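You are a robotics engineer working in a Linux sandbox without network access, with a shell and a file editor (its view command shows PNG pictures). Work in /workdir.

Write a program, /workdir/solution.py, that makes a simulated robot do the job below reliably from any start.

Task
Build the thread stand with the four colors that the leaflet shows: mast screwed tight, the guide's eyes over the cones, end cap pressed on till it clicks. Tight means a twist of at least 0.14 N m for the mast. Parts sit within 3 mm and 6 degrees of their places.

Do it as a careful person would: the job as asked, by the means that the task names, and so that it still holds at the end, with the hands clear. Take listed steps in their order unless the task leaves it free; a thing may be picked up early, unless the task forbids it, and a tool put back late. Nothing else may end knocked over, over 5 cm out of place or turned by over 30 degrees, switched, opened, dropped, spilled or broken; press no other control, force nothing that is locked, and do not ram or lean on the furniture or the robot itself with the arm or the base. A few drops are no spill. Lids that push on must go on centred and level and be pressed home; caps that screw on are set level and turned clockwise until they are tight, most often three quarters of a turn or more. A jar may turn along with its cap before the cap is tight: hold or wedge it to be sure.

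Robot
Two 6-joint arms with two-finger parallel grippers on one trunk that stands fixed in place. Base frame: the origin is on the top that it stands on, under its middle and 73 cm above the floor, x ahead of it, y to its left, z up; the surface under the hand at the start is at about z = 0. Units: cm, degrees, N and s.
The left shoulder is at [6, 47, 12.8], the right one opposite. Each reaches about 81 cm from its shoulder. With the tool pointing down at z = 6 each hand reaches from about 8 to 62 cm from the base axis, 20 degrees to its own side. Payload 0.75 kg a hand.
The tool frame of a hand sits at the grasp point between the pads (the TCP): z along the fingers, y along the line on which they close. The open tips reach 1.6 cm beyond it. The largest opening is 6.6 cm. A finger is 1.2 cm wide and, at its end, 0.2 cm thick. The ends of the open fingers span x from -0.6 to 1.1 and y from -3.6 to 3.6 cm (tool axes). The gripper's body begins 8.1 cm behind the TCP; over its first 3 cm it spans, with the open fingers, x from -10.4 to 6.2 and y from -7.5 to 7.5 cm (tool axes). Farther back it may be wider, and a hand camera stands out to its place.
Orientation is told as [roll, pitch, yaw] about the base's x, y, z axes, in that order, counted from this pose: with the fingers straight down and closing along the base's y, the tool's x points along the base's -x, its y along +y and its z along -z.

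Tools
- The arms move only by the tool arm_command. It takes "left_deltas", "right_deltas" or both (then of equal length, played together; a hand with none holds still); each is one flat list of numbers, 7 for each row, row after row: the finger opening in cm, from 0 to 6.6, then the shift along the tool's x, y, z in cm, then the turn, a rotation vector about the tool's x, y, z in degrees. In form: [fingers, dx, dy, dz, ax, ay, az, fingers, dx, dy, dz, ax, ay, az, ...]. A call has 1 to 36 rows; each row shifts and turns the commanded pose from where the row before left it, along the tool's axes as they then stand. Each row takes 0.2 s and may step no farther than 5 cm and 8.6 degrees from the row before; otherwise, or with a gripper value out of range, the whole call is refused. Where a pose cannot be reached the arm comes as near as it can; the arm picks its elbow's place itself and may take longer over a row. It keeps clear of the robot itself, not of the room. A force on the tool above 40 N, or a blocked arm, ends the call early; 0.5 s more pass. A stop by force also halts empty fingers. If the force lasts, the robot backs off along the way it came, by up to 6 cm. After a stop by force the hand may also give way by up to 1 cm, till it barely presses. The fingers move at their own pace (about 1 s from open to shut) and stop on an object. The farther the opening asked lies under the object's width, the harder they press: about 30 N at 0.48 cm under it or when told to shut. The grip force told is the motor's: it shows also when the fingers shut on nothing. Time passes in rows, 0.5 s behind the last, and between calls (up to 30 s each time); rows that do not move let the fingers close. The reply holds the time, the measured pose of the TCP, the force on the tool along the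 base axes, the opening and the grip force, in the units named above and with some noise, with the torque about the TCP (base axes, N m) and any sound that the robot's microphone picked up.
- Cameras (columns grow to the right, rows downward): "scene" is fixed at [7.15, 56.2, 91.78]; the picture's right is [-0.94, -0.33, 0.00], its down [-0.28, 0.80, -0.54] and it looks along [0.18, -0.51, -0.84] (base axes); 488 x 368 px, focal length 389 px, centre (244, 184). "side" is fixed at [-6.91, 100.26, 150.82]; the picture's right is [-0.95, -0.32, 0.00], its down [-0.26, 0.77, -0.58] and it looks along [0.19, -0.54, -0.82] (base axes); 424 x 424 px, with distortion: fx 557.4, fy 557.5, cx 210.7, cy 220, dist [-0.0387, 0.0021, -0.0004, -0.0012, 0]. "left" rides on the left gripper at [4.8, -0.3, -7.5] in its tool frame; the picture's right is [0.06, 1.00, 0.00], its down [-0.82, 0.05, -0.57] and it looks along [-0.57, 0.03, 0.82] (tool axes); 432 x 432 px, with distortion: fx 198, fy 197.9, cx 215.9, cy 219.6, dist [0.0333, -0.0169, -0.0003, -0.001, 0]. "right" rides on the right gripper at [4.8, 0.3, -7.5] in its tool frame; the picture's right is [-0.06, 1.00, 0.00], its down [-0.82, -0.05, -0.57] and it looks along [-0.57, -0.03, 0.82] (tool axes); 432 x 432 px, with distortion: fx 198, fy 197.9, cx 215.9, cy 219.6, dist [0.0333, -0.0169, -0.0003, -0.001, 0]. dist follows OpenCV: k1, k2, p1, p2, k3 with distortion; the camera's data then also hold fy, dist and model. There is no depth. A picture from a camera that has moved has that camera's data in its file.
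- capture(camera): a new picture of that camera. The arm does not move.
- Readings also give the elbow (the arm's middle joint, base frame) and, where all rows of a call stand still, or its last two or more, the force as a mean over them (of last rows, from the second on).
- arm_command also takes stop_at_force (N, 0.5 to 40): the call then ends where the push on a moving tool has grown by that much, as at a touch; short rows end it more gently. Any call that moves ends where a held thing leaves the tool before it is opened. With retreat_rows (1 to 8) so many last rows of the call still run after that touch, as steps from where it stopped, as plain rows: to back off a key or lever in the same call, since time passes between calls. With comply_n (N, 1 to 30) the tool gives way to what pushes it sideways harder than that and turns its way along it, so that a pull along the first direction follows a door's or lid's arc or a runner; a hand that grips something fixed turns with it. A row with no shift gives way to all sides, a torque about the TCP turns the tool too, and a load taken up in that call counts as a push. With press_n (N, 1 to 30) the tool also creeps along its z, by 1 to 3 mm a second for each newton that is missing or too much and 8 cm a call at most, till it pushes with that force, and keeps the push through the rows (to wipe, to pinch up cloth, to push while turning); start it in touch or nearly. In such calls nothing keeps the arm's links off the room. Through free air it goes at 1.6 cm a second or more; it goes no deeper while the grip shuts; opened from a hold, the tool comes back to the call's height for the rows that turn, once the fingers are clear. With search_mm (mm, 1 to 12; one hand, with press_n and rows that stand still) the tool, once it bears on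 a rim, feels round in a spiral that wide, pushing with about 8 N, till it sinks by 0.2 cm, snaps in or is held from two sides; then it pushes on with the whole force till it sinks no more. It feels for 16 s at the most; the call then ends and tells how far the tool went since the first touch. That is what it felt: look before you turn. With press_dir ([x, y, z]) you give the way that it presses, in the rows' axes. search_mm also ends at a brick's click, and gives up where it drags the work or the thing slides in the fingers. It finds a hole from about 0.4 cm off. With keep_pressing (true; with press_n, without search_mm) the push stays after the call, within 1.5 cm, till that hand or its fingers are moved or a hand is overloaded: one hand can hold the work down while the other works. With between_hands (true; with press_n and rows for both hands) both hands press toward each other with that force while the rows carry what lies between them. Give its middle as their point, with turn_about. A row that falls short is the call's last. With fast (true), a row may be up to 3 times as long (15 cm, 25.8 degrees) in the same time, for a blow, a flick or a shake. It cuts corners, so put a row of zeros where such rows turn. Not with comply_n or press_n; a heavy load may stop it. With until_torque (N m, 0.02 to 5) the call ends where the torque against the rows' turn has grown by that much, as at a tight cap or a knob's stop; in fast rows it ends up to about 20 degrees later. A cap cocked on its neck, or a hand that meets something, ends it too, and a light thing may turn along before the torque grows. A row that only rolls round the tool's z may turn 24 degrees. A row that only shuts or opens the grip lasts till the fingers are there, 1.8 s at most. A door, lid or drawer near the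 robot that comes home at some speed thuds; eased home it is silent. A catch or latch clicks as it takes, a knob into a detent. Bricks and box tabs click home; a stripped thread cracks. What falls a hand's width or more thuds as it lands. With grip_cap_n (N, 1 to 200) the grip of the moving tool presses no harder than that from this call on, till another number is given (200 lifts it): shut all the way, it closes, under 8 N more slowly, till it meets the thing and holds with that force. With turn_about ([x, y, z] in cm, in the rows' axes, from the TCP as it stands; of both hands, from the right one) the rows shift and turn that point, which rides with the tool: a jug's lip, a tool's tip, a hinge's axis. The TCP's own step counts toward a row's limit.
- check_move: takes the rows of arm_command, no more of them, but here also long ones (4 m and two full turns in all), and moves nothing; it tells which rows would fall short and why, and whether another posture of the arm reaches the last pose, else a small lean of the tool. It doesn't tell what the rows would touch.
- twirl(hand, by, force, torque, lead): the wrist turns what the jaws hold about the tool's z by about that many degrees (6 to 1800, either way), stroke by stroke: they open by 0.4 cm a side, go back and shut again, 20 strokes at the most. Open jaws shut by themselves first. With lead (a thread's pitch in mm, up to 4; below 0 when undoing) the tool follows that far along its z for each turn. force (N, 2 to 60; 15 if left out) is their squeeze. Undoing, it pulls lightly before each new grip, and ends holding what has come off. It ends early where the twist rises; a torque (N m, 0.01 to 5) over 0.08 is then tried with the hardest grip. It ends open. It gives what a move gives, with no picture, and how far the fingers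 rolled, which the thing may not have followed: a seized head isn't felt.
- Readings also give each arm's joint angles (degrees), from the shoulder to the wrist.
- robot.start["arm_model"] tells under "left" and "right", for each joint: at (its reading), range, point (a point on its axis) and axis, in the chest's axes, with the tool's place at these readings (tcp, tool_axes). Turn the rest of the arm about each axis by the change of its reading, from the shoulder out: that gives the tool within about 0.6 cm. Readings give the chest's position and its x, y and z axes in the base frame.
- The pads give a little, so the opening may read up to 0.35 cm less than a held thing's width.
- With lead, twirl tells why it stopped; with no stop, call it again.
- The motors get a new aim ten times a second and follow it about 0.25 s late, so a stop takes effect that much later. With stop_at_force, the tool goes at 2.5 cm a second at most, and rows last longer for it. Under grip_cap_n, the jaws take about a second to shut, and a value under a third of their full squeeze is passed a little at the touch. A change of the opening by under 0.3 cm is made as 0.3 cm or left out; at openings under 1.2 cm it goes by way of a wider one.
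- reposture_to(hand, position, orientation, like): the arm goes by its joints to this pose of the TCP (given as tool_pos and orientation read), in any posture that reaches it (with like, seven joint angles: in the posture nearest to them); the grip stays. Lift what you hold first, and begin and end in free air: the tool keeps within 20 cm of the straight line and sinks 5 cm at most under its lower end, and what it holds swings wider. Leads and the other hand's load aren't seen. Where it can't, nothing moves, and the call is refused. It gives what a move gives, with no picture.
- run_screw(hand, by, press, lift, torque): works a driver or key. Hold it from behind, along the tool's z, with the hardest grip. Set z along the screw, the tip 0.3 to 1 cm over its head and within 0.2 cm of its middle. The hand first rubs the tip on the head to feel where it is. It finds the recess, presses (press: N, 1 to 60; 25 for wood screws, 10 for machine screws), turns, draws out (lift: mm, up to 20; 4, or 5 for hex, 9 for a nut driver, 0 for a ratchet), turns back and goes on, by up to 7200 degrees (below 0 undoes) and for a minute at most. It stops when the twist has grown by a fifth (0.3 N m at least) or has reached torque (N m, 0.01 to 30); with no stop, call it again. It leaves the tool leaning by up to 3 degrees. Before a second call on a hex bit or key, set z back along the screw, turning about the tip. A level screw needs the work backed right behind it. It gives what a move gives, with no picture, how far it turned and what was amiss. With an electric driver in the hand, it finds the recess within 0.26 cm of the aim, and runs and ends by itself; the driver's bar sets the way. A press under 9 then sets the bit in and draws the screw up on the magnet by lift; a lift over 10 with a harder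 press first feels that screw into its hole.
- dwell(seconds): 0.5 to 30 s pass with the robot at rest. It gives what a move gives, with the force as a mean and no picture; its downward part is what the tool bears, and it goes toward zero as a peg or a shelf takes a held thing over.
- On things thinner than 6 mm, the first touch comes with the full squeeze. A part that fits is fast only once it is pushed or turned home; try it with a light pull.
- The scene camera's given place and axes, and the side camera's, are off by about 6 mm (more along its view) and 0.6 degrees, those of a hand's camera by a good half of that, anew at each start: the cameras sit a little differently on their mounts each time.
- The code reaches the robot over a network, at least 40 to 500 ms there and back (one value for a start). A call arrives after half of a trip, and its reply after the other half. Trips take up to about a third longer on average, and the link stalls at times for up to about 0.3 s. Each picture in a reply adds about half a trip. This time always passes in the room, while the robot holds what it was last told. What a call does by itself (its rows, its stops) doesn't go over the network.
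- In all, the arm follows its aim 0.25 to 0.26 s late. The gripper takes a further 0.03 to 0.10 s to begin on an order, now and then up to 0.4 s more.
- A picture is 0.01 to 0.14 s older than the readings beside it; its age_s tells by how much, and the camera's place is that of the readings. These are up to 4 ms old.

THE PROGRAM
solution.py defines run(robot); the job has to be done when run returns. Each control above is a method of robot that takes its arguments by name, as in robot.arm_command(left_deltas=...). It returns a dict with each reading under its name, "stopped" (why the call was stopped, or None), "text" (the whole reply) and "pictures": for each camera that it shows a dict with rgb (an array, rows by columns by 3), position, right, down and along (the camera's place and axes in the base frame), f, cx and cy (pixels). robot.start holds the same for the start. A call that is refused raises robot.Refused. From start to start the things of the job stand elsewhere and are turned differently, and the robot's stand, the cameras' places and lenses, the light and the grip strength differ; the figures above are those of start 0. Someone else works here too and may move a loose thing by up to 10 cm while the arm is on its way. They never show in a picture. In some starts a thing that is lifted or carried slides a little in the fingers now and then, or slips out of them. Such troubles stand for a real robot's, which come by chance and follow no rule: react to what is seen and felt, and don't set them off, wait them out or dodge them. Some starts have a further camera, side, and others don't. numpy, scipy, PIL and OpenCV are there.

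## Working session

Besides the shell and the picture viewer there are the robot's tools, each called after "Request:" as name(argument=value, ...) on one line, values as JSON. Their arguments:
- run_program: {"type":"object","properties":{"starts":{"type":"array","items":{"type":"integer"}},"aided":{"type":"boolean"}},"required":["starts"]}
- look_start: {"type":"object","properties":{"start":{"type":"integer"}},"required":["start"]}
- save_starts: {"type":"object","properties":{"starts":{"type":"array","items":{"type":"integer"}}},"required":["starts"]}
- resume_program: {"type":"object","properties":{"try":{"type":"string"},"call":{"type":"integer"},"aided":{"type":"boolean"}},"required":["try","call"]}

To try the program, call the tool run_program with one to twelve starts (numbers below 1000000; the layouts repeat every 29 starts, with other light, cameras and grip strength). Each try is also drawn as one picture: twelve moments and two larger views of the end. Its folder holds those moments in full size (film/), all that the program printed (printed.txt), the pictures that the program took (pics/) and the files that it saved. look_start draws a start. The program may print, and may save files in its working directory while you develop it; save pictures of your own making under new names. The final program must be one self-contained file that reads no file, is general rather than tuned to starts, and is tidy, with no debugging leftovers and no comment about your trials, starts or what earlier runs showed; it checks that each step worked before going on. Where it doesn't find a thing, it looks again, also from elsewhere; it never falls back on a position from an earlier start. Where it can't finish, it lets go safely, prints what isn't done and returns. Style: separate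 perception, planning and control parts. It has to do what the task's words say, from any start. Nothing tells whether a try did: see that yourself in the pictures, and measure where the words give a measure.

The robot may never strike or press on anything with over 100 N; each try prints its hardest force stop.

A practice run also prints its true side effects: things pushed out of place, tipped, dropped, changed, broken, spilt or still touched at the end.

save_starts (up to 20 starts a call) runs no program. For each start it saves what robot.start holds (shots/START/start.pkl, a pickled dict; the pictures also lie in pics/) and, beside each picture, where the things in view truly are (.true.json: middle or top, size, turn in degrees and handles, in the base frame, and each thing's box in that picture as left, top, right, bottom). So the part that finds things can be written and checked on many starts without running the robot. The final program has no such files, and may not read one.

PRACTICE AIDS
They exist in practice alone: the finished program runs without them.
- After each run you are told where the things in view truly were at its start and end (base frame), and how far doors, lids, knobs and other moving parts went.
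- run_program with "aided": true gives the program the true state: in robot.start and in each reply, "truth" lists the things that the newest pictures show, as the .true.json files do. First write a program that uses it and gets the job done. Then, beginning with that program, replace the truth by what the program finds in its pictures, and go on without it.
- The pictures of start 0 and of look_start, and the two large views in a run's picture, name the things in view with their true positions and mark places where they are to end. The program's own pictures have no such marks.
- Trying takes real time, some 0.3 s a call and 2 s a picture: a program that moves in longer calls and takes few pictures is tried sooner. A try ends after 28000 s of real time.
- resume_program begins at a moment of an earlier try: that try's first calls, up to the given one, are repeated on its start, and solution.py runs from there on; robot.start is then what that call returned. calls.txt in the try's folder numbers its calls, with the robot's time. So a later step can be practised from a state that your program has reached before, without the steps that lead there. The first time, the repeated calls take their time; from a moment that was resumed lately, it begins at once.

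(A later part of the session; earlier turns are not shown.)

Request:
run_program(starts=[58,60,61,64,65,66,71,74,77,81,85,86], aided=true)

```text
start 58: the program ran to its end; ended at 34 s after 27 calls; force stops 0; side effects: none; picture: runs/021_start58/film.png
truly, at the start (base frame, cm): cone stand base middle [20.6, 3.9, 4.6], turned 110.0 degrees; cone holder middle [42.8, 38.9, 3.0], turned 33.0 degrees; cone holder middle [26.0, 32.8, 3.0], turned -90.0 degrees; cone holder middle [34.8, 24.0, 3.0], turned -90.0 degrees; cone holder middle [34.8, 32.8, 3.0], turned -90.0 degrees; blue thread cone middle [35.3, -37.1, 6.1], turned -91.0 degrees; white thread cone middle [26.0, -19.5, 6.1], turned -90.0 degrees; black thread cone middle [26.0, -37.5, 6.1], turned -90.0 degrees; beige thread cone middle [35.0, -19.5, 6.1], turned -90.0 degrees; thread guide middle [43.2, 2.0, 1.6], turned -90.0 degrees; mast middle [27.0, 41.8, 13.8], turned -90.0 degrees; end cap middle [33.7, 43.9, 1.9], turned 61.0 degrees; red thread cone middle [26.0, -28.5, 6.1], turned -90.0 degrees; green work board middle [34.5, 2.0, 0.5], turned -90.0 degrees; peg block middle [27.0, 41.8, 2.5], turned -90.0 degrees; leaflet middle [60.9, 11.4, 13.3], turned -86.0 degrees
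truly, at the end (base frame, cm): cone stand base middle [20.6, 3.9, 4.6], turned 110.0 degrees; cone holder middle [42.8, 38.9, 3.0], turned 33.0 degrees; cone holder middle [26.0, 32.8, 3.0], turned -90.0 degrees; cone holder middle [34.8, 24.0, 3.0], turned -90.0 degrees; cone holder middle [34.8, 32.8, 3.0], turned -90.0 degrees; blue thread cone middle [35.3, -37.1, 6.1], turned -91.0 degrees; white thread cone middle [26.0, -19.5, 6.1], turned -90.0 degrees; black thread cone middle [26.0, -37.5, 6.1], turned -90.0 degrees; beige thread cone middle [35.0, -19.5, 6.1], turned -90.0 degrees; thread guide middle [43.2, 2.0, 1.6], turned -90.0 degrees; mast middle [27.0, 41.8, 13.8], turned -90.0 degrees; end cap middle [33.7, 43.9, 1.9], turned 61.0 degrees; peg block middle [27.0, 41.8, 2.5], turned -90.0 degrees; red thread cone middle [26.0, -28.5, 6.1], turned -90.0 degrees

start 60: the program ran to its end; ended at 36 s after 27 calls; force stops 0; side effects: none; picture: runs/021_start60/film.png
truly, at the start (base frame, cm): cone stand base middle [23.3, 13.2, 4.6], turned -57.0 degrees; cone holder middle [26.0, 34.0, 3.0], turned -90.0 degrees; cone holder middle [44.1, 43.4, 3.0], turned 152.0 degrees; cone holder middle [34.8, 34.0, 3.0], turned -90.0 degrees; cone holder middle [42.3, 34.8, 3.0], turned 28.0 degrees; blue thread cone middle [35.0, -18.5, 6.1], turned -90.0 degrees; white thread cone middle [44.7, -14.9, 6.1], turned 150.0 degrees; black thread cone middle [36.6, -27.1, 6.1], turned -130.0 degrees; beige thread cone middle [35.0, -9.5, 6.1], turned -90.0 degrees; thread guide middle [44.4, 15.5, 1.6], turned 90.0 degrees; mast middle [27.0, 51.8, 13.8], turned -90.0 degrees; end cap middle [44.4, 52.0, 1.9], turned 60.0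 degrees; red thread cone middle [26.0, -18.5, 6.1], turned -90.0 degrees; green work board middle [34.5, 12.0, 0.5], turned -90.0 degrees; leaflet middle [60.6, 19.6, 13.3], turned -89.0 degrees; peg block middle [27.0, 51.8, 2.5], turned -90.0 degrees
truly, at the end (base frame, cm): cone stand base middle [23.3, 13.2, 4.6], turned -57.0 degrees; cone holder middle [26.0, 34.0, 3.0], turned -90.0 degrees; cone holder middle [44.1, 43.4, 3.0], turned 152.0 degrees; cone holder middle [34.8, 34.0, 3.0], turned -90.0 degrees; cone holder middle [42.3, 34.8, 3.0], turned 28.0 degrees; blue thread cone middle [35.0, -18.5, 6.1], turned -90.0 degrees; white thread cone middle [44.7, -14.9, 6.1], turned 150.0 degrees; black thread cone middle [36.6, -27.1, 6.1], turned -130.0 degrees; beige thread cone middle [35.0, -9.5, 6.1], turned -90.0 degrees; thread guide middle [44.4, 15.5, 1.6], turned 90.0 degrees; mast middle [27.0, 51.8, 13.8], turned -90.0 degrees; end cap middle [44.4, 52.0, 1.9], turned 60.0 degrees; peg block middle [27.0, 51.8, 2.5], turned -90.0 degrees; red thread cone middle [26.0, -18.5, 6.1], turned -90.0 degrees

start 61: the program ran to its end; ended at 30 s after 27 calls; force stops 0; side effects: none; picture: runs/021_start61/film.png
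truly, at the start (base frame, cm): cone stand base middle [26.2, -3.4, 4.8], turned -113.0 degrees; cone holder middle [26.0, 19.0, 3.0], turned -90.0 degrees; cone holder middle [43.2, 32.2, 3.0], turned -110.0 degrees; cone holder middle [34.8, 19.0, 3.0], turned -90.0 degrees; cone holder middle [43.6, 24.0, 3.0], turned 112.0 degrees; blue thread cone middle [41.0, -34.3, 6.1], turned -14.0 degrees; white thread cone middle [26.0, -24.5, 6.1], turned -90.0 degrees; black thread cone middle [33.6, -55.9, 2.2], turned -172.0 degrees; beige thread cone middle [35.0, -24.5, 6.1], turned -90.0 degrees; thread guide middle [43.2, -3.0, 1.6], turned -90.0 degrees; mast middle [27.0, 36.8, 13.8], turned -90.0 degrees; end cap middle [40.2, 40.1, 1.9], turned 90.0 degrees; green work board middle [34.5, -3.0, 0.5], turned -90.0 degrees; red thread cone middle [26.0, -33.5, 6.1], turned -90.0 degrees; leaflet middle [60.6, 7.0, 13.3], turned -90.0 degrees; peg block middle [27.0, 36.8, 2.5], turned -90.0 degrees
truly, at the end (base frame, cm): cone stand base middle [26.2, -3.4, 4.8], turned -113.0 degrees; cone holder middle [26.0, 19.0, 3.0], turned -90.0 degrees; cone holder middle [43.2, 32.2, 3.0], turned -110.0 degrees; cone holder middle [34.8, 19.0, 3.0], turned -90.0 degrees; cone holder middle [43.6, 24.0, 3.0], turned 112.0 degrees; blue thread cone middle [41.0, -34.3, 6.1], turned -14.0 degrees; white thread cone middle [26.0, -24.5, 6.1], turned -90.0 degrees; black thread cone middle [33.6, -55.9, 2.2], turned -172.0 degrees; beige thread cone middle [35.0, -24.5, 6.1], turned -90.0 degrees; thread guide middle [43.2, -3.0, 1.6], turned -90.0 degrees; mast middle [27.0, 36.8, 13.8], turned -90.0 degrees; end cap middle [40.2, 40.1, 1.9], turned 90.0 degrees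; red thread cone middle [26.0, -33.5, 6.1], turned -90.0 degrees; peg block middle [27.0, 36.8, 2.5], turned -90.0 degrees

start 64: the program ran to its end; ended at 38 s after 27 calls; force stops 0; side effects: none; picture: runs/021_start64/film.png
truly, at the start (base frame, cm): cone stand base middle [22.4, 1.9, 4.6], turned -123.0 degrees; cone holder middle [26.0, 24.0, 3.0], turned -90.0 degrees; cone holder middle [39.6, 40.5, 3.0], turned 20.0 degrees; cone holder middle [34.8, 24.0, 3.0], turned -90.0 degrees; cone holder middle [43.0, 29.9, 3.0], turned -169.0 degrees; blue thread cone middle [39.3, -34.9, 6.1], turned 34.0 degrees; white thread cone middle [26.0, -19.5, 6.1], turned -90.0 degrees; black thread cone middle [33.9, -51.5, 2.2], turned -151.0 degrees; beige thread cone middle [35.0, -19.5, 6.1], turned -90.0 degrees; thread guide middle [43.2, 2.0, 1.6], turned -90.0 degrees; mast middle [27.0, 41.8, 13.8], turned -90.0 degrees; end cap middle [35.0, 32.3, 1.9], turned 79.0 degrees; red thread cone middle [26.0, -28.5, 6.1], turned -90.0 degrees; green work board middle [34.5, 2.0, 0.5], turned -90.0 degrees; leaflet middle [59.7, 10.7, 13.3], turned -90.0 degrees; peg block middle [27.0, 41.8, 2.5], turned -90.0 degrees
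truly, at the end (base frame, cm): cone stand base middle [22.4, 1.9, 4.6], turned -123.0 degrees; cone holder middle [26.0, 24.0, 3.0], turned -90.0 degrees; cone holder middle [39.6, 40.5, 3.0], turned 20.0 degrees; cone holder middle [34.8, 24.0, 3.0], turned -90.0 degrees; cone holder middle [43.0, 29.9, 3.0], turned -169.0 degrees; blue thread cone middle [39.3, -34.9, 6.1], turned 34.0 degrees; white thread cone middle [26.0, -19.5, 6.1], turned -90.0 degrees; black thread cone middle [33.9, -51.5, 2.2], turned -151.0 degrees; beige thread cone middle [35.0, -19.5, 6.1], turned -90.0 degrees; thread guide middle [43.2, 2.0, 1.6], turned -90.0 degrees; mast middle [27.0, 41.8, 13.8], turned -90.0 degrees; end cap middle [35.0, 32.3, 1.9], turned 79.0 degrees; peg block middle [27.0, 41.8, 2.5], turned -90.0 degrees; red thread cone middle [26.0, -28.5, 6.1], turned -90.0 degrees

start 65: the program ran to its end; ended at 29 s after 27 calls; force stops 0; side effects: none; picture: runs/021_start65/film.png
truly, at the start (base frame, cm): cone stand base middle [23.4, -0.5, 4.6], turned 130.0 degrees; cone holder middle [34.1, 29.2, 3.0], turned 51.0 degrees; cone holder middle [35.3, 48.0, 2.7], turned -73.0 degrees; cone holder middle [34.3, 21.1, 3.0], turned -3.0 degrees; cone holder middle [44.6, 42.9, 3.0], turned -34.0 degrees; blue thread cone middle [45.9, -24.8, 6.1], turned -13.0 degrees; white thread cone middle [31.3, -40.4, 6.1], turned -1.0 degrees; black thread cone middle [40.0, -37.7, 6.1], turned -162.0 degrees; beige thread cone middle [35.7, -19.8, 6.1], turned -89.0 degrees; thread guide middle [44.4, 23.1, 1.6], turned 91.0 degrees; mast middle [27.1, 41.4, 13.8], turned -89.0 degrees; end cap middle [33.1, 39.1, 1.9], turned -123.0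 degrees; red thread cone middle [26.8, -28.9, 6.1], turned -89.0 degrees; green work board middle [35.0, 1.7, 0.5], turned -89.0 degrees; leaflet middle [61.9, 15.3, 13.3], turned -85.0 degrees; peg block middle [27.1, 41.4, 2.5], turned -89.0 degrees
truly, at the end (base frame, cm): cone stand base middle [23.4, -0.5, 4.6], turned 130.0 degrees; cone holder middle [34.1, 29.2, 3.0], turned 51.0 degrees; cone holder middle [35.3, 48.0, 2.7], turned -73.0 degrees; cone holder middle [34.3, 21.1, 3.0], turned -3.0 degrees; cone holder middle [44.6, 42.9, 3.0], turned -34.0 degrees; blue thread cone middle [45.9, -24.8, 6.1], turned -13.0 degrees; white thread cone middle [31.3, -40.4, 6.1], turned -1.0 degrees; black thread cone middle [40.0, -37.7, 6.1], turned -162.0 degrees; beige thread cone middle [35.7, -19.8, 6.1], turned -89.0 degrees; thread guide middle [44.4, 23.1, 1.6], turned 91.0 degrees; mast middle [27.1, 41.4, 13.8], turned -89.0 degrees; end cap middle [33.1, 39.1, 1.9], turned -123.0 degrees; red thread cone middle [26.8, -28.9, 6.1], turned -89.0 degrees; peg block middle [27.1, 41.4, 2.5], turned -89.0 degrees

start 66: the program ran to its end; ended at 39 s after 27 calls; force stops 0; side effects: none; picture: runs/021_start66/film.png
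truly, at the start (base frame, cm): cone stand base middle [29.8, 7.0, 4.8], turned -90.0 degrees; cone holder middle [26.0, 29.0, 3.0], turned -90.0 degrees; cone holder middle [26.0, 37.8, 3.0], turned -90.0 degrees; cone holder middle [34.8, 29.0, 3.0], turned -90.0 degrees; cone holder middle [42.6, 53.3, 2.7], turned 93.0 degrees; blue thread cone middle [40.5, -25.8, 6.1], turned -40.0 degrees; white thread cone middle [26.0, -14.5, 6.1], turned -90.0 degrees; black thread cone middle [33.1, -36.2, 6.1], turned 179.0 degrees; beige thread cone middle [35.0, -14.5, 6.1], turned -90.0 degrees; thread guide middle [43.2, 7.0, 1.6], turned -90.0 degrees; mast middle [27.0, 46.8, 13.8], turned -90.0 degrees; end cap middle [44.7, 37.6, 1.9], turned 162.0 degrees; green work board middle [34.5, 7.0, 0.5], turned -90.0 degrees; red thread cone middle [26.0, -23.5, 6.1], turned -90.0 degrees; peg block middle [27.0, 46.8, 2.5], turned -90.0 degrees; leaflet middle [61.9, 18.8, 13.3], turned -87.0 degrees
truly, at the end (base frame, cm): cone stand base middle [29.8, 7.0, 4.8], turned -90.0 degrees; cone holder middle [26.0, 29.0, 3.0], turned -90.0 degrees; cone holder middle [26.0, 37.8, 3.0], turned -90.0 degrees; cone holder middle [34.8, 29.0, 3.0], turned -90.0 degrees; cone holder middle [42.6, 53.3, 2.7], turned 93.0 degrees; blue thread cone middle [40.5, -25.8, 6.1], turned -40.0 degrees; white thread cone middle [26.0, -14.5, 6.1], turned -90.0 degrees; black thread cone middle [33.1, -36.2, 6.1], turned 179.0 degrees; beige thread cone middle [35.0, -14.5, 6.1], turned -90.0 degrees; thread guide middle [43.2, 7.0, 1.6], turned -90.0 degrees; mast middle [27.0, 46.8, 13.8], turned -90.0 degrees; end cap middle [44.7, 37.6, 1.9], turned 162.0 degrees; peg block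 middle [27.0, 46.8, 2.5], turned -90.0 degrees; red thread cone middle [26.0, -23.5, 6.1], turned -90.0 degrees

start 71: the program ran to its end; ended at 31 s after 27 calls; force stops 0; side effects: none; picture: runs/021_start71/film.png
truly, at the start (base frame, cm): cone stand base middle [25.6, 3.4, 4.8], turned 89.0 degrees; cone holder middle [44.6, 40.1, 3.0], turned 54.0 degrees; cone holder middle [34.7, 33.1, 3.0], turned 126.0 degrees; cone holder middle [34.8, 24.0, 3.0], turned -90.0 degrees; cone holder middle [35.0, 42.0, 3.0], turned 81.0 degrees; blue thread cone middle [33.2, -50.8, 2.2], turned -153.0 degrees; white thread cone middle [26.0, -19.5, 6.1], turned -90.0 degrees; black thread cone middle [45.6, -25.0, 6.1], turned 73.0 degrees; beige thread cone middle [35.0, -19.5, 6.1], turned -90.0 degrees; thread guide middle [43.2, 2.0, 1.6], turned -90.0 degrees; mast middle [27.0, 41.8, 13.8], turned -90.0 degrees; end cap middle [44.0, 31.1, 1.9], turned -81.0 degrees; green work board middle [34.5, 2.0, 0.5], turned -90.0 degrees; red thread cone middle [26.0, -28.5, 6.1], turned -90.0 degrees; leaflet middle [63.3, 9.2, 13.3], turned -89.0 degrees; peg block middle [27.0, 41.8, 2.5], turned -90.0 degrees
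truly, at the end (base frame, cm): cone stand base middle [25.6, 3.4, 4.8], turned 89.0 degrees; cone holder middle [44.6, 40.1, 3.0], turned 54.0 degrees; cone holder middle [34.7, 33.1, 3.0], turned 126.0 degrees; cone holder middle [34.8, 24.0, 3.0], turned -90.0 degrees; cone holder middle [35.0, 42.0, 3.0], turned 81.0 degrees; blue thread cone middle [33.2, -50.8, 2.2], turned -153.0 degrees; white thread cone middle [26.0, -19.5, 6.1], turned -90.0 degrees; black thread cone middle [45.6, -25.0, 6.1], turned 73.0 degrees; beige thread cone middle [35.0, -19.5, 6.1], turned -90.0 degrees; thread guide middle [43.2, 2.0, 1.6], turned -90.0 degrees; mast middle [27.0, 41.8, 13.8], turned -90.0 degrees; end cap middle [44.0, 31.1, 1.9], turned -81.0 degrees; peg block middle [27.0, 41.8, 2.5], turned -90.0 degrees; red thread cone middle [26.0, -28.5, 6.1], turned -90.0 degrees

start 74: the program ran to its end; ended at 33 s after 27 calls; force stops 0; side effects: none; picture: runs/021_start74/film.png
truly, at the start (base frame, cm): cone stand base middle [29.8, 2.0, 4.8], turned -90.0 degrees; cone holder middle [26.0, 24.0, 3.0], turned -90.0 degrees; cone holder middle [43.3, 37.5, 3.0], turned -154.0 degrees; cone holder middle [34.8, 24.0, 3.0], turned -90.0 degrees; cone holder middle [35.5, 43.9, 3.0], turned -9.0 degrees; blue thread cone middle [38.7, -38.3, 6.1], turned -72.0 degrees; white thread cone middle [26.0, -19.5, 6.1], turned -90.0 degrees; black thread cone middle [38.4, -29.2, 6.1], turned -139.0 degrees; beige thread cone middle [35.0, -19.5, 6.1], turned -90.0 degrees; thread guide middle [43.2, 2.0, 1.6], turned -90.0 degrees; mast middle [27.0, 41.8, 13.8], turned -90.0 degrees; end cap middle [43.1, 48.7, 1.1], turned -168.0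 degrees; red thread cone middle [26.0, -28.5, 6.1], turned -90.0 degrees; green work board middle [34.5, 2.0, 0.5], turned -90.0 degrees; peg block middle [27.0, 41.8, 2.5], turned -90.0 degrees; leaflet middle [62.8, 17.3, 13.3], turned -88.0 degrees
truly, at the end (base frame, cm): cone stand base middle [29.8, 2.0, 4.8], turned -90.0 degrees; cone holder middle [26.0, 24.0, 3.0], turned -90.0 degrees; cone holder middle [43.3, 37.5, 3.0], turned -154.0 degrees; cone holder middle [34.8, 24.0, 3.0], turned -90.0 degrees; cone holder middle [35.5, 43.9, 3.0], turned -9.0 degrees; blue thread cone middle [38.7, -38.3, 6.1], turned -72.0 degrees; white thread cone middle [26.0, -19.5, 6.1], turned -90.0 degrees; black thread cone middle [38.4, -29.2, 6.1], turned -139.0 degrees; beige thread cone middle [35.0, -19.5, 6.1], turned -90.0 degrees; thread guide middle [43.2, 2.0, 1.6], turned -90.0 degrees; mast middle [27.0, 41.8, 13.8], turned -90.0 degrees; end cap middle [43.1, 48.7, 1.1], turned -168.0 degrees; peg block middle [27.0, 41.8, 2.5], turned -90.0 degrees; red thread cone middle [26.0, -28.5, 6.1], turned -90.0 degrees

start 77: the program ran to its end; ended at 32 s after 27 calls; force stops 0; side effects: none; picture: runs/021_start77/film.png
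truly, at the start (base frame, cm): cone stand base middle [22.7, 2.4, 4.8], turned 84.0 degrees; cone holder middle [42.1, 38.2, 3.0], turned 125.0 degrees; cone holder middle [42.6, 30.7, 3.0], turned -177.0 degrees; cone holder middle [34.8, 24.0, 3.0], turned -90.0 degrees; cone holder middle [34.8, 32.8, 3.0], turned -90.0 degrees; blue thread cone middle [31.6, -42.0, 6.1], turned 153.0 degrees; white thread cone middle [42.9, -31.0, 6.1], turned 126.0 degrees; black thread cone middle [46.8, -21.3, 6.1], turned 153.0 degrees; beige thread cone middle [35.0, -19.5, 6.1], turned -90.0 degrees; thread guide middle [36.4, 3.0, 1.6], turned 91.0 degrees; mast middle [27.0, 41.8, 13.8], turned -90.0 degrees; end cap middle [40.3, 48.3, 1.4], turned 100.0 degrees; red thread cone middle [26.0, -28.5, 6.1], turned -90.0 degrees; green work board middle [34.5, 2.0, 0.5], turned -90.0 degrees; leaflet middle [61.8, 13.1, 13.3], turned -91.0 degrees; peg block middle [27.0, 41.8, 2.5], turned -90.0 degrees
truly, at the end (base frame, cm): cone stand base middle [22.7, 2.4, 4.8], turned 84.0 degrees; cone holder middle [42.1, 38.2, 3.0], turned 125.0 degrees; cone holder middle [42.6, 30.7, 3.0], turned -177.0 degrees; cone holder middle [34.8, 24.0, 3.0], turned -90.0 degrees; cone holder middle [34.8, 32.8, 3.0], turned -90.0 degrees; blue thread cone middle [31.6, -42.0, 6.1], turned 153.0 degrees; white thread cone middle [42.9, -31.0, 6.1], turned 126.0 degrees; black thread cone middle [46.8, -21.3, 6.1], turned 153.0 degrees; beige thread cone middle [35.0, -19.5, 6.1], turned -90.0 degrees; thread guide middle [36.4, 3.0, 1.6], turned 91.0 degrees; mast middle [27.0, 41.8, 13.8], turned -90.0 degrees; end cap middle [40.3, 48.3, 1.4], turned 100.0 degrees; peg block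 middle [27.0, 41.8, 2.5], turned -90.0 degrees; red thread cone middle [26.0, -28.5, 6.1], turned -90.0 degrees

start 81: the program ran to its end; ended at 29 s after 27 calls; force stops 0; side effects: none; picture: runs/021_start81/film.png
truly, at the start (base frame, cm): cone stand base middle [23.2, 13.8, 4.8], turned 92.0 degrees; cone holder middle [46.6, 40.0, 3.0], turned -82.0 degrees; cone holder middle [26.7, 42.4, 3.0], turned -90.0 degrees; cone holder middle [34.2, 7.7, 3.0], turned 111.0 degrees; cone holder middle [43.1, 50.6, 3.0], turned 76.0 degrees; blue thread cone middle [36.4, -27.6, 6.1], turned 59.0 degrees; white thread cone middle [26.2, -9.9, 6.1], turned -90.0 degrees; black thread cone middle [42.4, -13.9, 6.1], turned -176.0 degrees; beige thread cone middle [35.2, -10.0, 6.1], turned -90.0 degrees; thread guide middle [43.6, 11.4, 1.6], turned -90.0 degrees; mast middle [27.7, 51.3, 13.8], turned -90.0 degrees; end cap middle [36.5, 56.4, 1.9], turned 156.0 degrees; red thread cone middle [26.2, -18.9, 6.1], turned -90.0 degrees; green work board middle [34.9, 11.5, 0.5], turned -90.0 degrees; peg block middle [27.7, 51.3, 2.5], turned -90.0 degrees; leaflet middle [62.2, 15.9, 13.3], turned -93.0 degrees
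truly, at the end (base frame, cm): cone stand base middle [23.2, 13.8, 4.8], turned 92.0 degrees; cone holder middle [46.6, 40.0, 3.0], turned -82.0 degrees; cone holder middle [26.7, 42.4, 3.0], turned -90.0 degrees; cone holder middle [34.2, 7.7, 3.0], turned 111.0 degrees; cone holder middle [43.1, 50.6, 3.0], turned 76.0 degrees; blue thread cone middle [36.4, -27.6, 6.1], turned 59.0 degrees; white thread cone middle [26.2, -9.9, 6.1], turned -90.0 degrees; black thread cone middle [42.4, -13.9, 6.1], turned -176.0 degrees; beige thread cone middle [35.2, -10.0, 6.1], turned -90.0 degrees; thread guide middle [43.6, 11.4, 1.6], turned -90.0 degrees; mast middle [27.7, 51.3, 13.8], turned -90.0 degrees; end cap middle [36.5, 56.4, 1.9], turned 156.0 degrees; peg block middle [27.7, 51.3, 2.5], turned -90.0 degrees; red thread cone middle [26.2, -18.9, 6.1], turned -90.0 degrees

start 85: the program ran to its end; ended at 33 s after 27 calls; force stops 0; side effects: none; picture: runs/021_start85/film.png
truly, at the start (base frame, cm): cone stand base middle [29.8, 2.0, 4.8], turned -90.0 degrees; cone holder middle [26.0, 24.0, 3.0], turned -90.0 degrees; cone holder middle [26.0, 32.8, 3.0], turned -90.0 degrees; cone holder middle [34.8, 24.0, 3.0], turned -90.0 degrees; cone holder middle [41.1, 33.4, 3.0], turned -59.0 degrees; blue thread cone middle [32.7, -38.4, 6.1], turned -156.0 degrees; white thread cone middle [26.0, -19.5, 6.1], turned -90.0 degrees; black thread cone middle [45.5, -22.0, 6.1], turned -169.0 degrees; beige thread cone middle [35.0, -19.5, 6.1], turned -90.0 degrees; thread guide middle [43.2, 2.0, 1.6], turned -90.0 degrees; mast middle [27.0, 41.8, 13.8], turned -90.0 degrees; end cap middle [21.1, 18.3, 1.9], turned -45.0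 degrees; red thread cone middle [26.0, -28.5, 6.1], turned -90.0 degrees; green work board middle [34.5, 2.0, 0.5], turned -90.0 degrees; leaflet middle [62.1, 21.5, 13.3], turned -93.0 degrees; peg block middle [27.0, 41.8, 2.5], turned -90.0 degrees
truly, at the end (base frame, cm): cone stand base middle [29.8, 2.0, 4.8], turned -90.0 degrees; cone holder middle [26.0, 24.0, 3.0], turned -90.0 degrees; cone holder middle [26.0, 32.8, 3.0], turned -90.0 degrees; cone holder middle [34.8, 24.0, 3.0], turned -90.0 degrees; cone holder middle [41.1, 33.4, 3.0], turned -59.0 degrees; blue thread cone middle [32.7, -38.4, 6.1], turned -156.0 degrees; white thread cone middle [26.0, -19.5, 6.1], turned -90.0 degrees; black thread cone middle [45.5, -22.0, 6.1], turned -169.0 degrees; beige thread cone middle [35.0, -19.5, 6.1], turned -90.0 degrees; thread guide middle [43.2, 2.0, 1.6], turned -90.0 degrees; mast middle [27.0, 41.8, 13.8], turned -90.0 degrees; end cap middle [21.1, 18.3, 1.9], turned -45.0 degrees; red thread cone middle [26.0, -28.5, 6.1], turned -90.0 degrees; peg block middle [27.0, 41.8, 2.5], turned -90.0 degrees; leaflet middle [62.1, 21.5, 13.3], turned -93.0 degrees

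start 86: the program ran to its end; ended at 39 s after 27 calls; force stops 0; side effects: none; picture: runs/021_start86/film.png
truly, at the start (base frame, cm): cone stand base middle [29.8, 2.0, 4.8], turned -90.0 degrees; cone holder middle [43.4, 36.1, 3.0], turned 151.0 degrees; cone holder middle [44.5, 26.9, 3.0], turned 18.0 degrees; cone holder middle [34.8, 24.0, 3.0], turned -90.0 degrees; cone holder middle [35.2, 39.7, 3.0], turned -168.0 degrees; blue thread cone middle [35.0, -28.5, 6.1], turned -90.0 degrees; white thread cone middle [43.2, -25.5, 6.1], turned 67.0 degrees; black thread cone middle [38.6, -37.6, 6.1], turned 7.0 degrees; beige thread cone middle [35.0, -19.5, 6.1], turned -90.0 degrees; thread guide middle [43.2, 2.0, 1.6], turned -90.0 degrees; mast middle [27.0, 41.8, 13.8], turned -90.0 degrees; end cap middle [24.0, 50.3, 1.0], turned 131.0 degrees; green work board middle [34.5, 2.0, 0.5], turned -90.0 degrees; red thread cone middle [26.0, -28.5, 6.1], turned -90.0 degrees; leaflet middle [60.0, 18.5, 13.3], turned -89.0 degrees; peg block middle [27.0, 41.8, 2.5], turned -90.0 degrees
truly, at the end (base frame, cm): cone stand base middle [29.8, 2.0, 4.8], turned -90.0 degrees; cone holder middle [43.4, 36.1, 3.0], turned 151.0 degrees; cone holder middle [44.5, 26.9, 3.0], turned 18.0 degrees; cone holder middle [34.8, 24.0, 3.0], turned -90.0 degrees; cone holder middle [35.2, 39.7, 3.0], turned -168.0 degrees; blue thread cone middle [35.0, -28.5, 6.1], turned -90.0 degrees; white thread cone middle [43.2, -25.5, 6.1], turned 67.0 degrees; black thread cone middle [38.6, -37.6, 6.1], turned 7.0 degrees; beige thread cone middle [35.0, -19.5, 6.1], turned -90.0 degrees; thread guide middle [43.2, 2.0, 1.6], turned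 -90.0 degrees; mast middle [27.0, 41.8, 13.8], turned -90.0 degrees; end cap middle [24.0, 50.3, 1.0], turned 131.0 degrees; peg block middle [27.0, 41.8, 2.5], turned -90.0 degrees; red thread cone middle [26.0, -28.5, 6.1], turned -90.0 degrees; leaflet middle [60.0, 18.5, 13.3], turned -89.0 degrees
```

```bash
cd /workdir; grep -h "seed\|calib" runs/021_*/note.txt | cut -c1-60; ls runs | tail -12
```

```text
seed [34.14  1.94  2.71]
calib 0.18 [ 1.66  0.41  0.28 -3.55  1.31 -2.01 -0.04  0.04 
seed [35.06  9.98 -0.72]
calib 0.19 [-0.    0.22  0.51 -0.76  0.74  2.31 -0.37  0.23 
seed [34.39 -1.45  2.27]
calib 0.21 [ 1.82  0.32  0.43 -2.4  -3.11 -3.97  0.05 -0.35 
seed [33.99  2.31  2.73]
calib 0.19 [ 2.79  0.51  0.19 -4.43 -2.98  1.16 -0.07  0.03 
seed [35.91  2.89  2.5 ]
calib 0.27 [-0.21 -0.59 -0.46  2.44 -2.08 -4.29  0.2   0.16 
seed [35.22  5.54  1.03]
calib 0.17 [ 0.23  0.18  0.65 -0.23 -0.41  1.26 -0.3  -0.25 
seed [35.5   1.57 -0.39]
calib 0.16 [-0.51 -0.02  0.74  1.32  0.4   0.65 -0.11 -0.13 
seed [33.88  2.03 -1.54]
calib 0.18 [-0.73 -0.03  0.63  2.08  0.22 -0.86  0.06  0.   
seed [35.    1.99  0.06]
calib 0.19 [ 0.61  0.1   0.36 -0.32 -0.35 -0.63 -0.07 -0.11 
seed [36.16 11.7  -3.89]
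calib 0.16 [-0.57 -0.12  0.71  1.39  2.41  0.99  0.18 -0.18 
seed [36.06  3.58 -2.92]
calib 0.18 [-0.69 -0.1   0.54  3.64  0.79 -0.3   0.01 -0.15 
seed [35.85  0.49  1.55]
calib 0.18 [ 0.7  -0.08  0.9  -1.95  1.2   1.32  0.18 -0.21 
021_start58
021_start60
021_start61
021_start64
021_start65
021_start66
021_start71
021_start74
021_start77
021_start81
021_start85
021_start86
```

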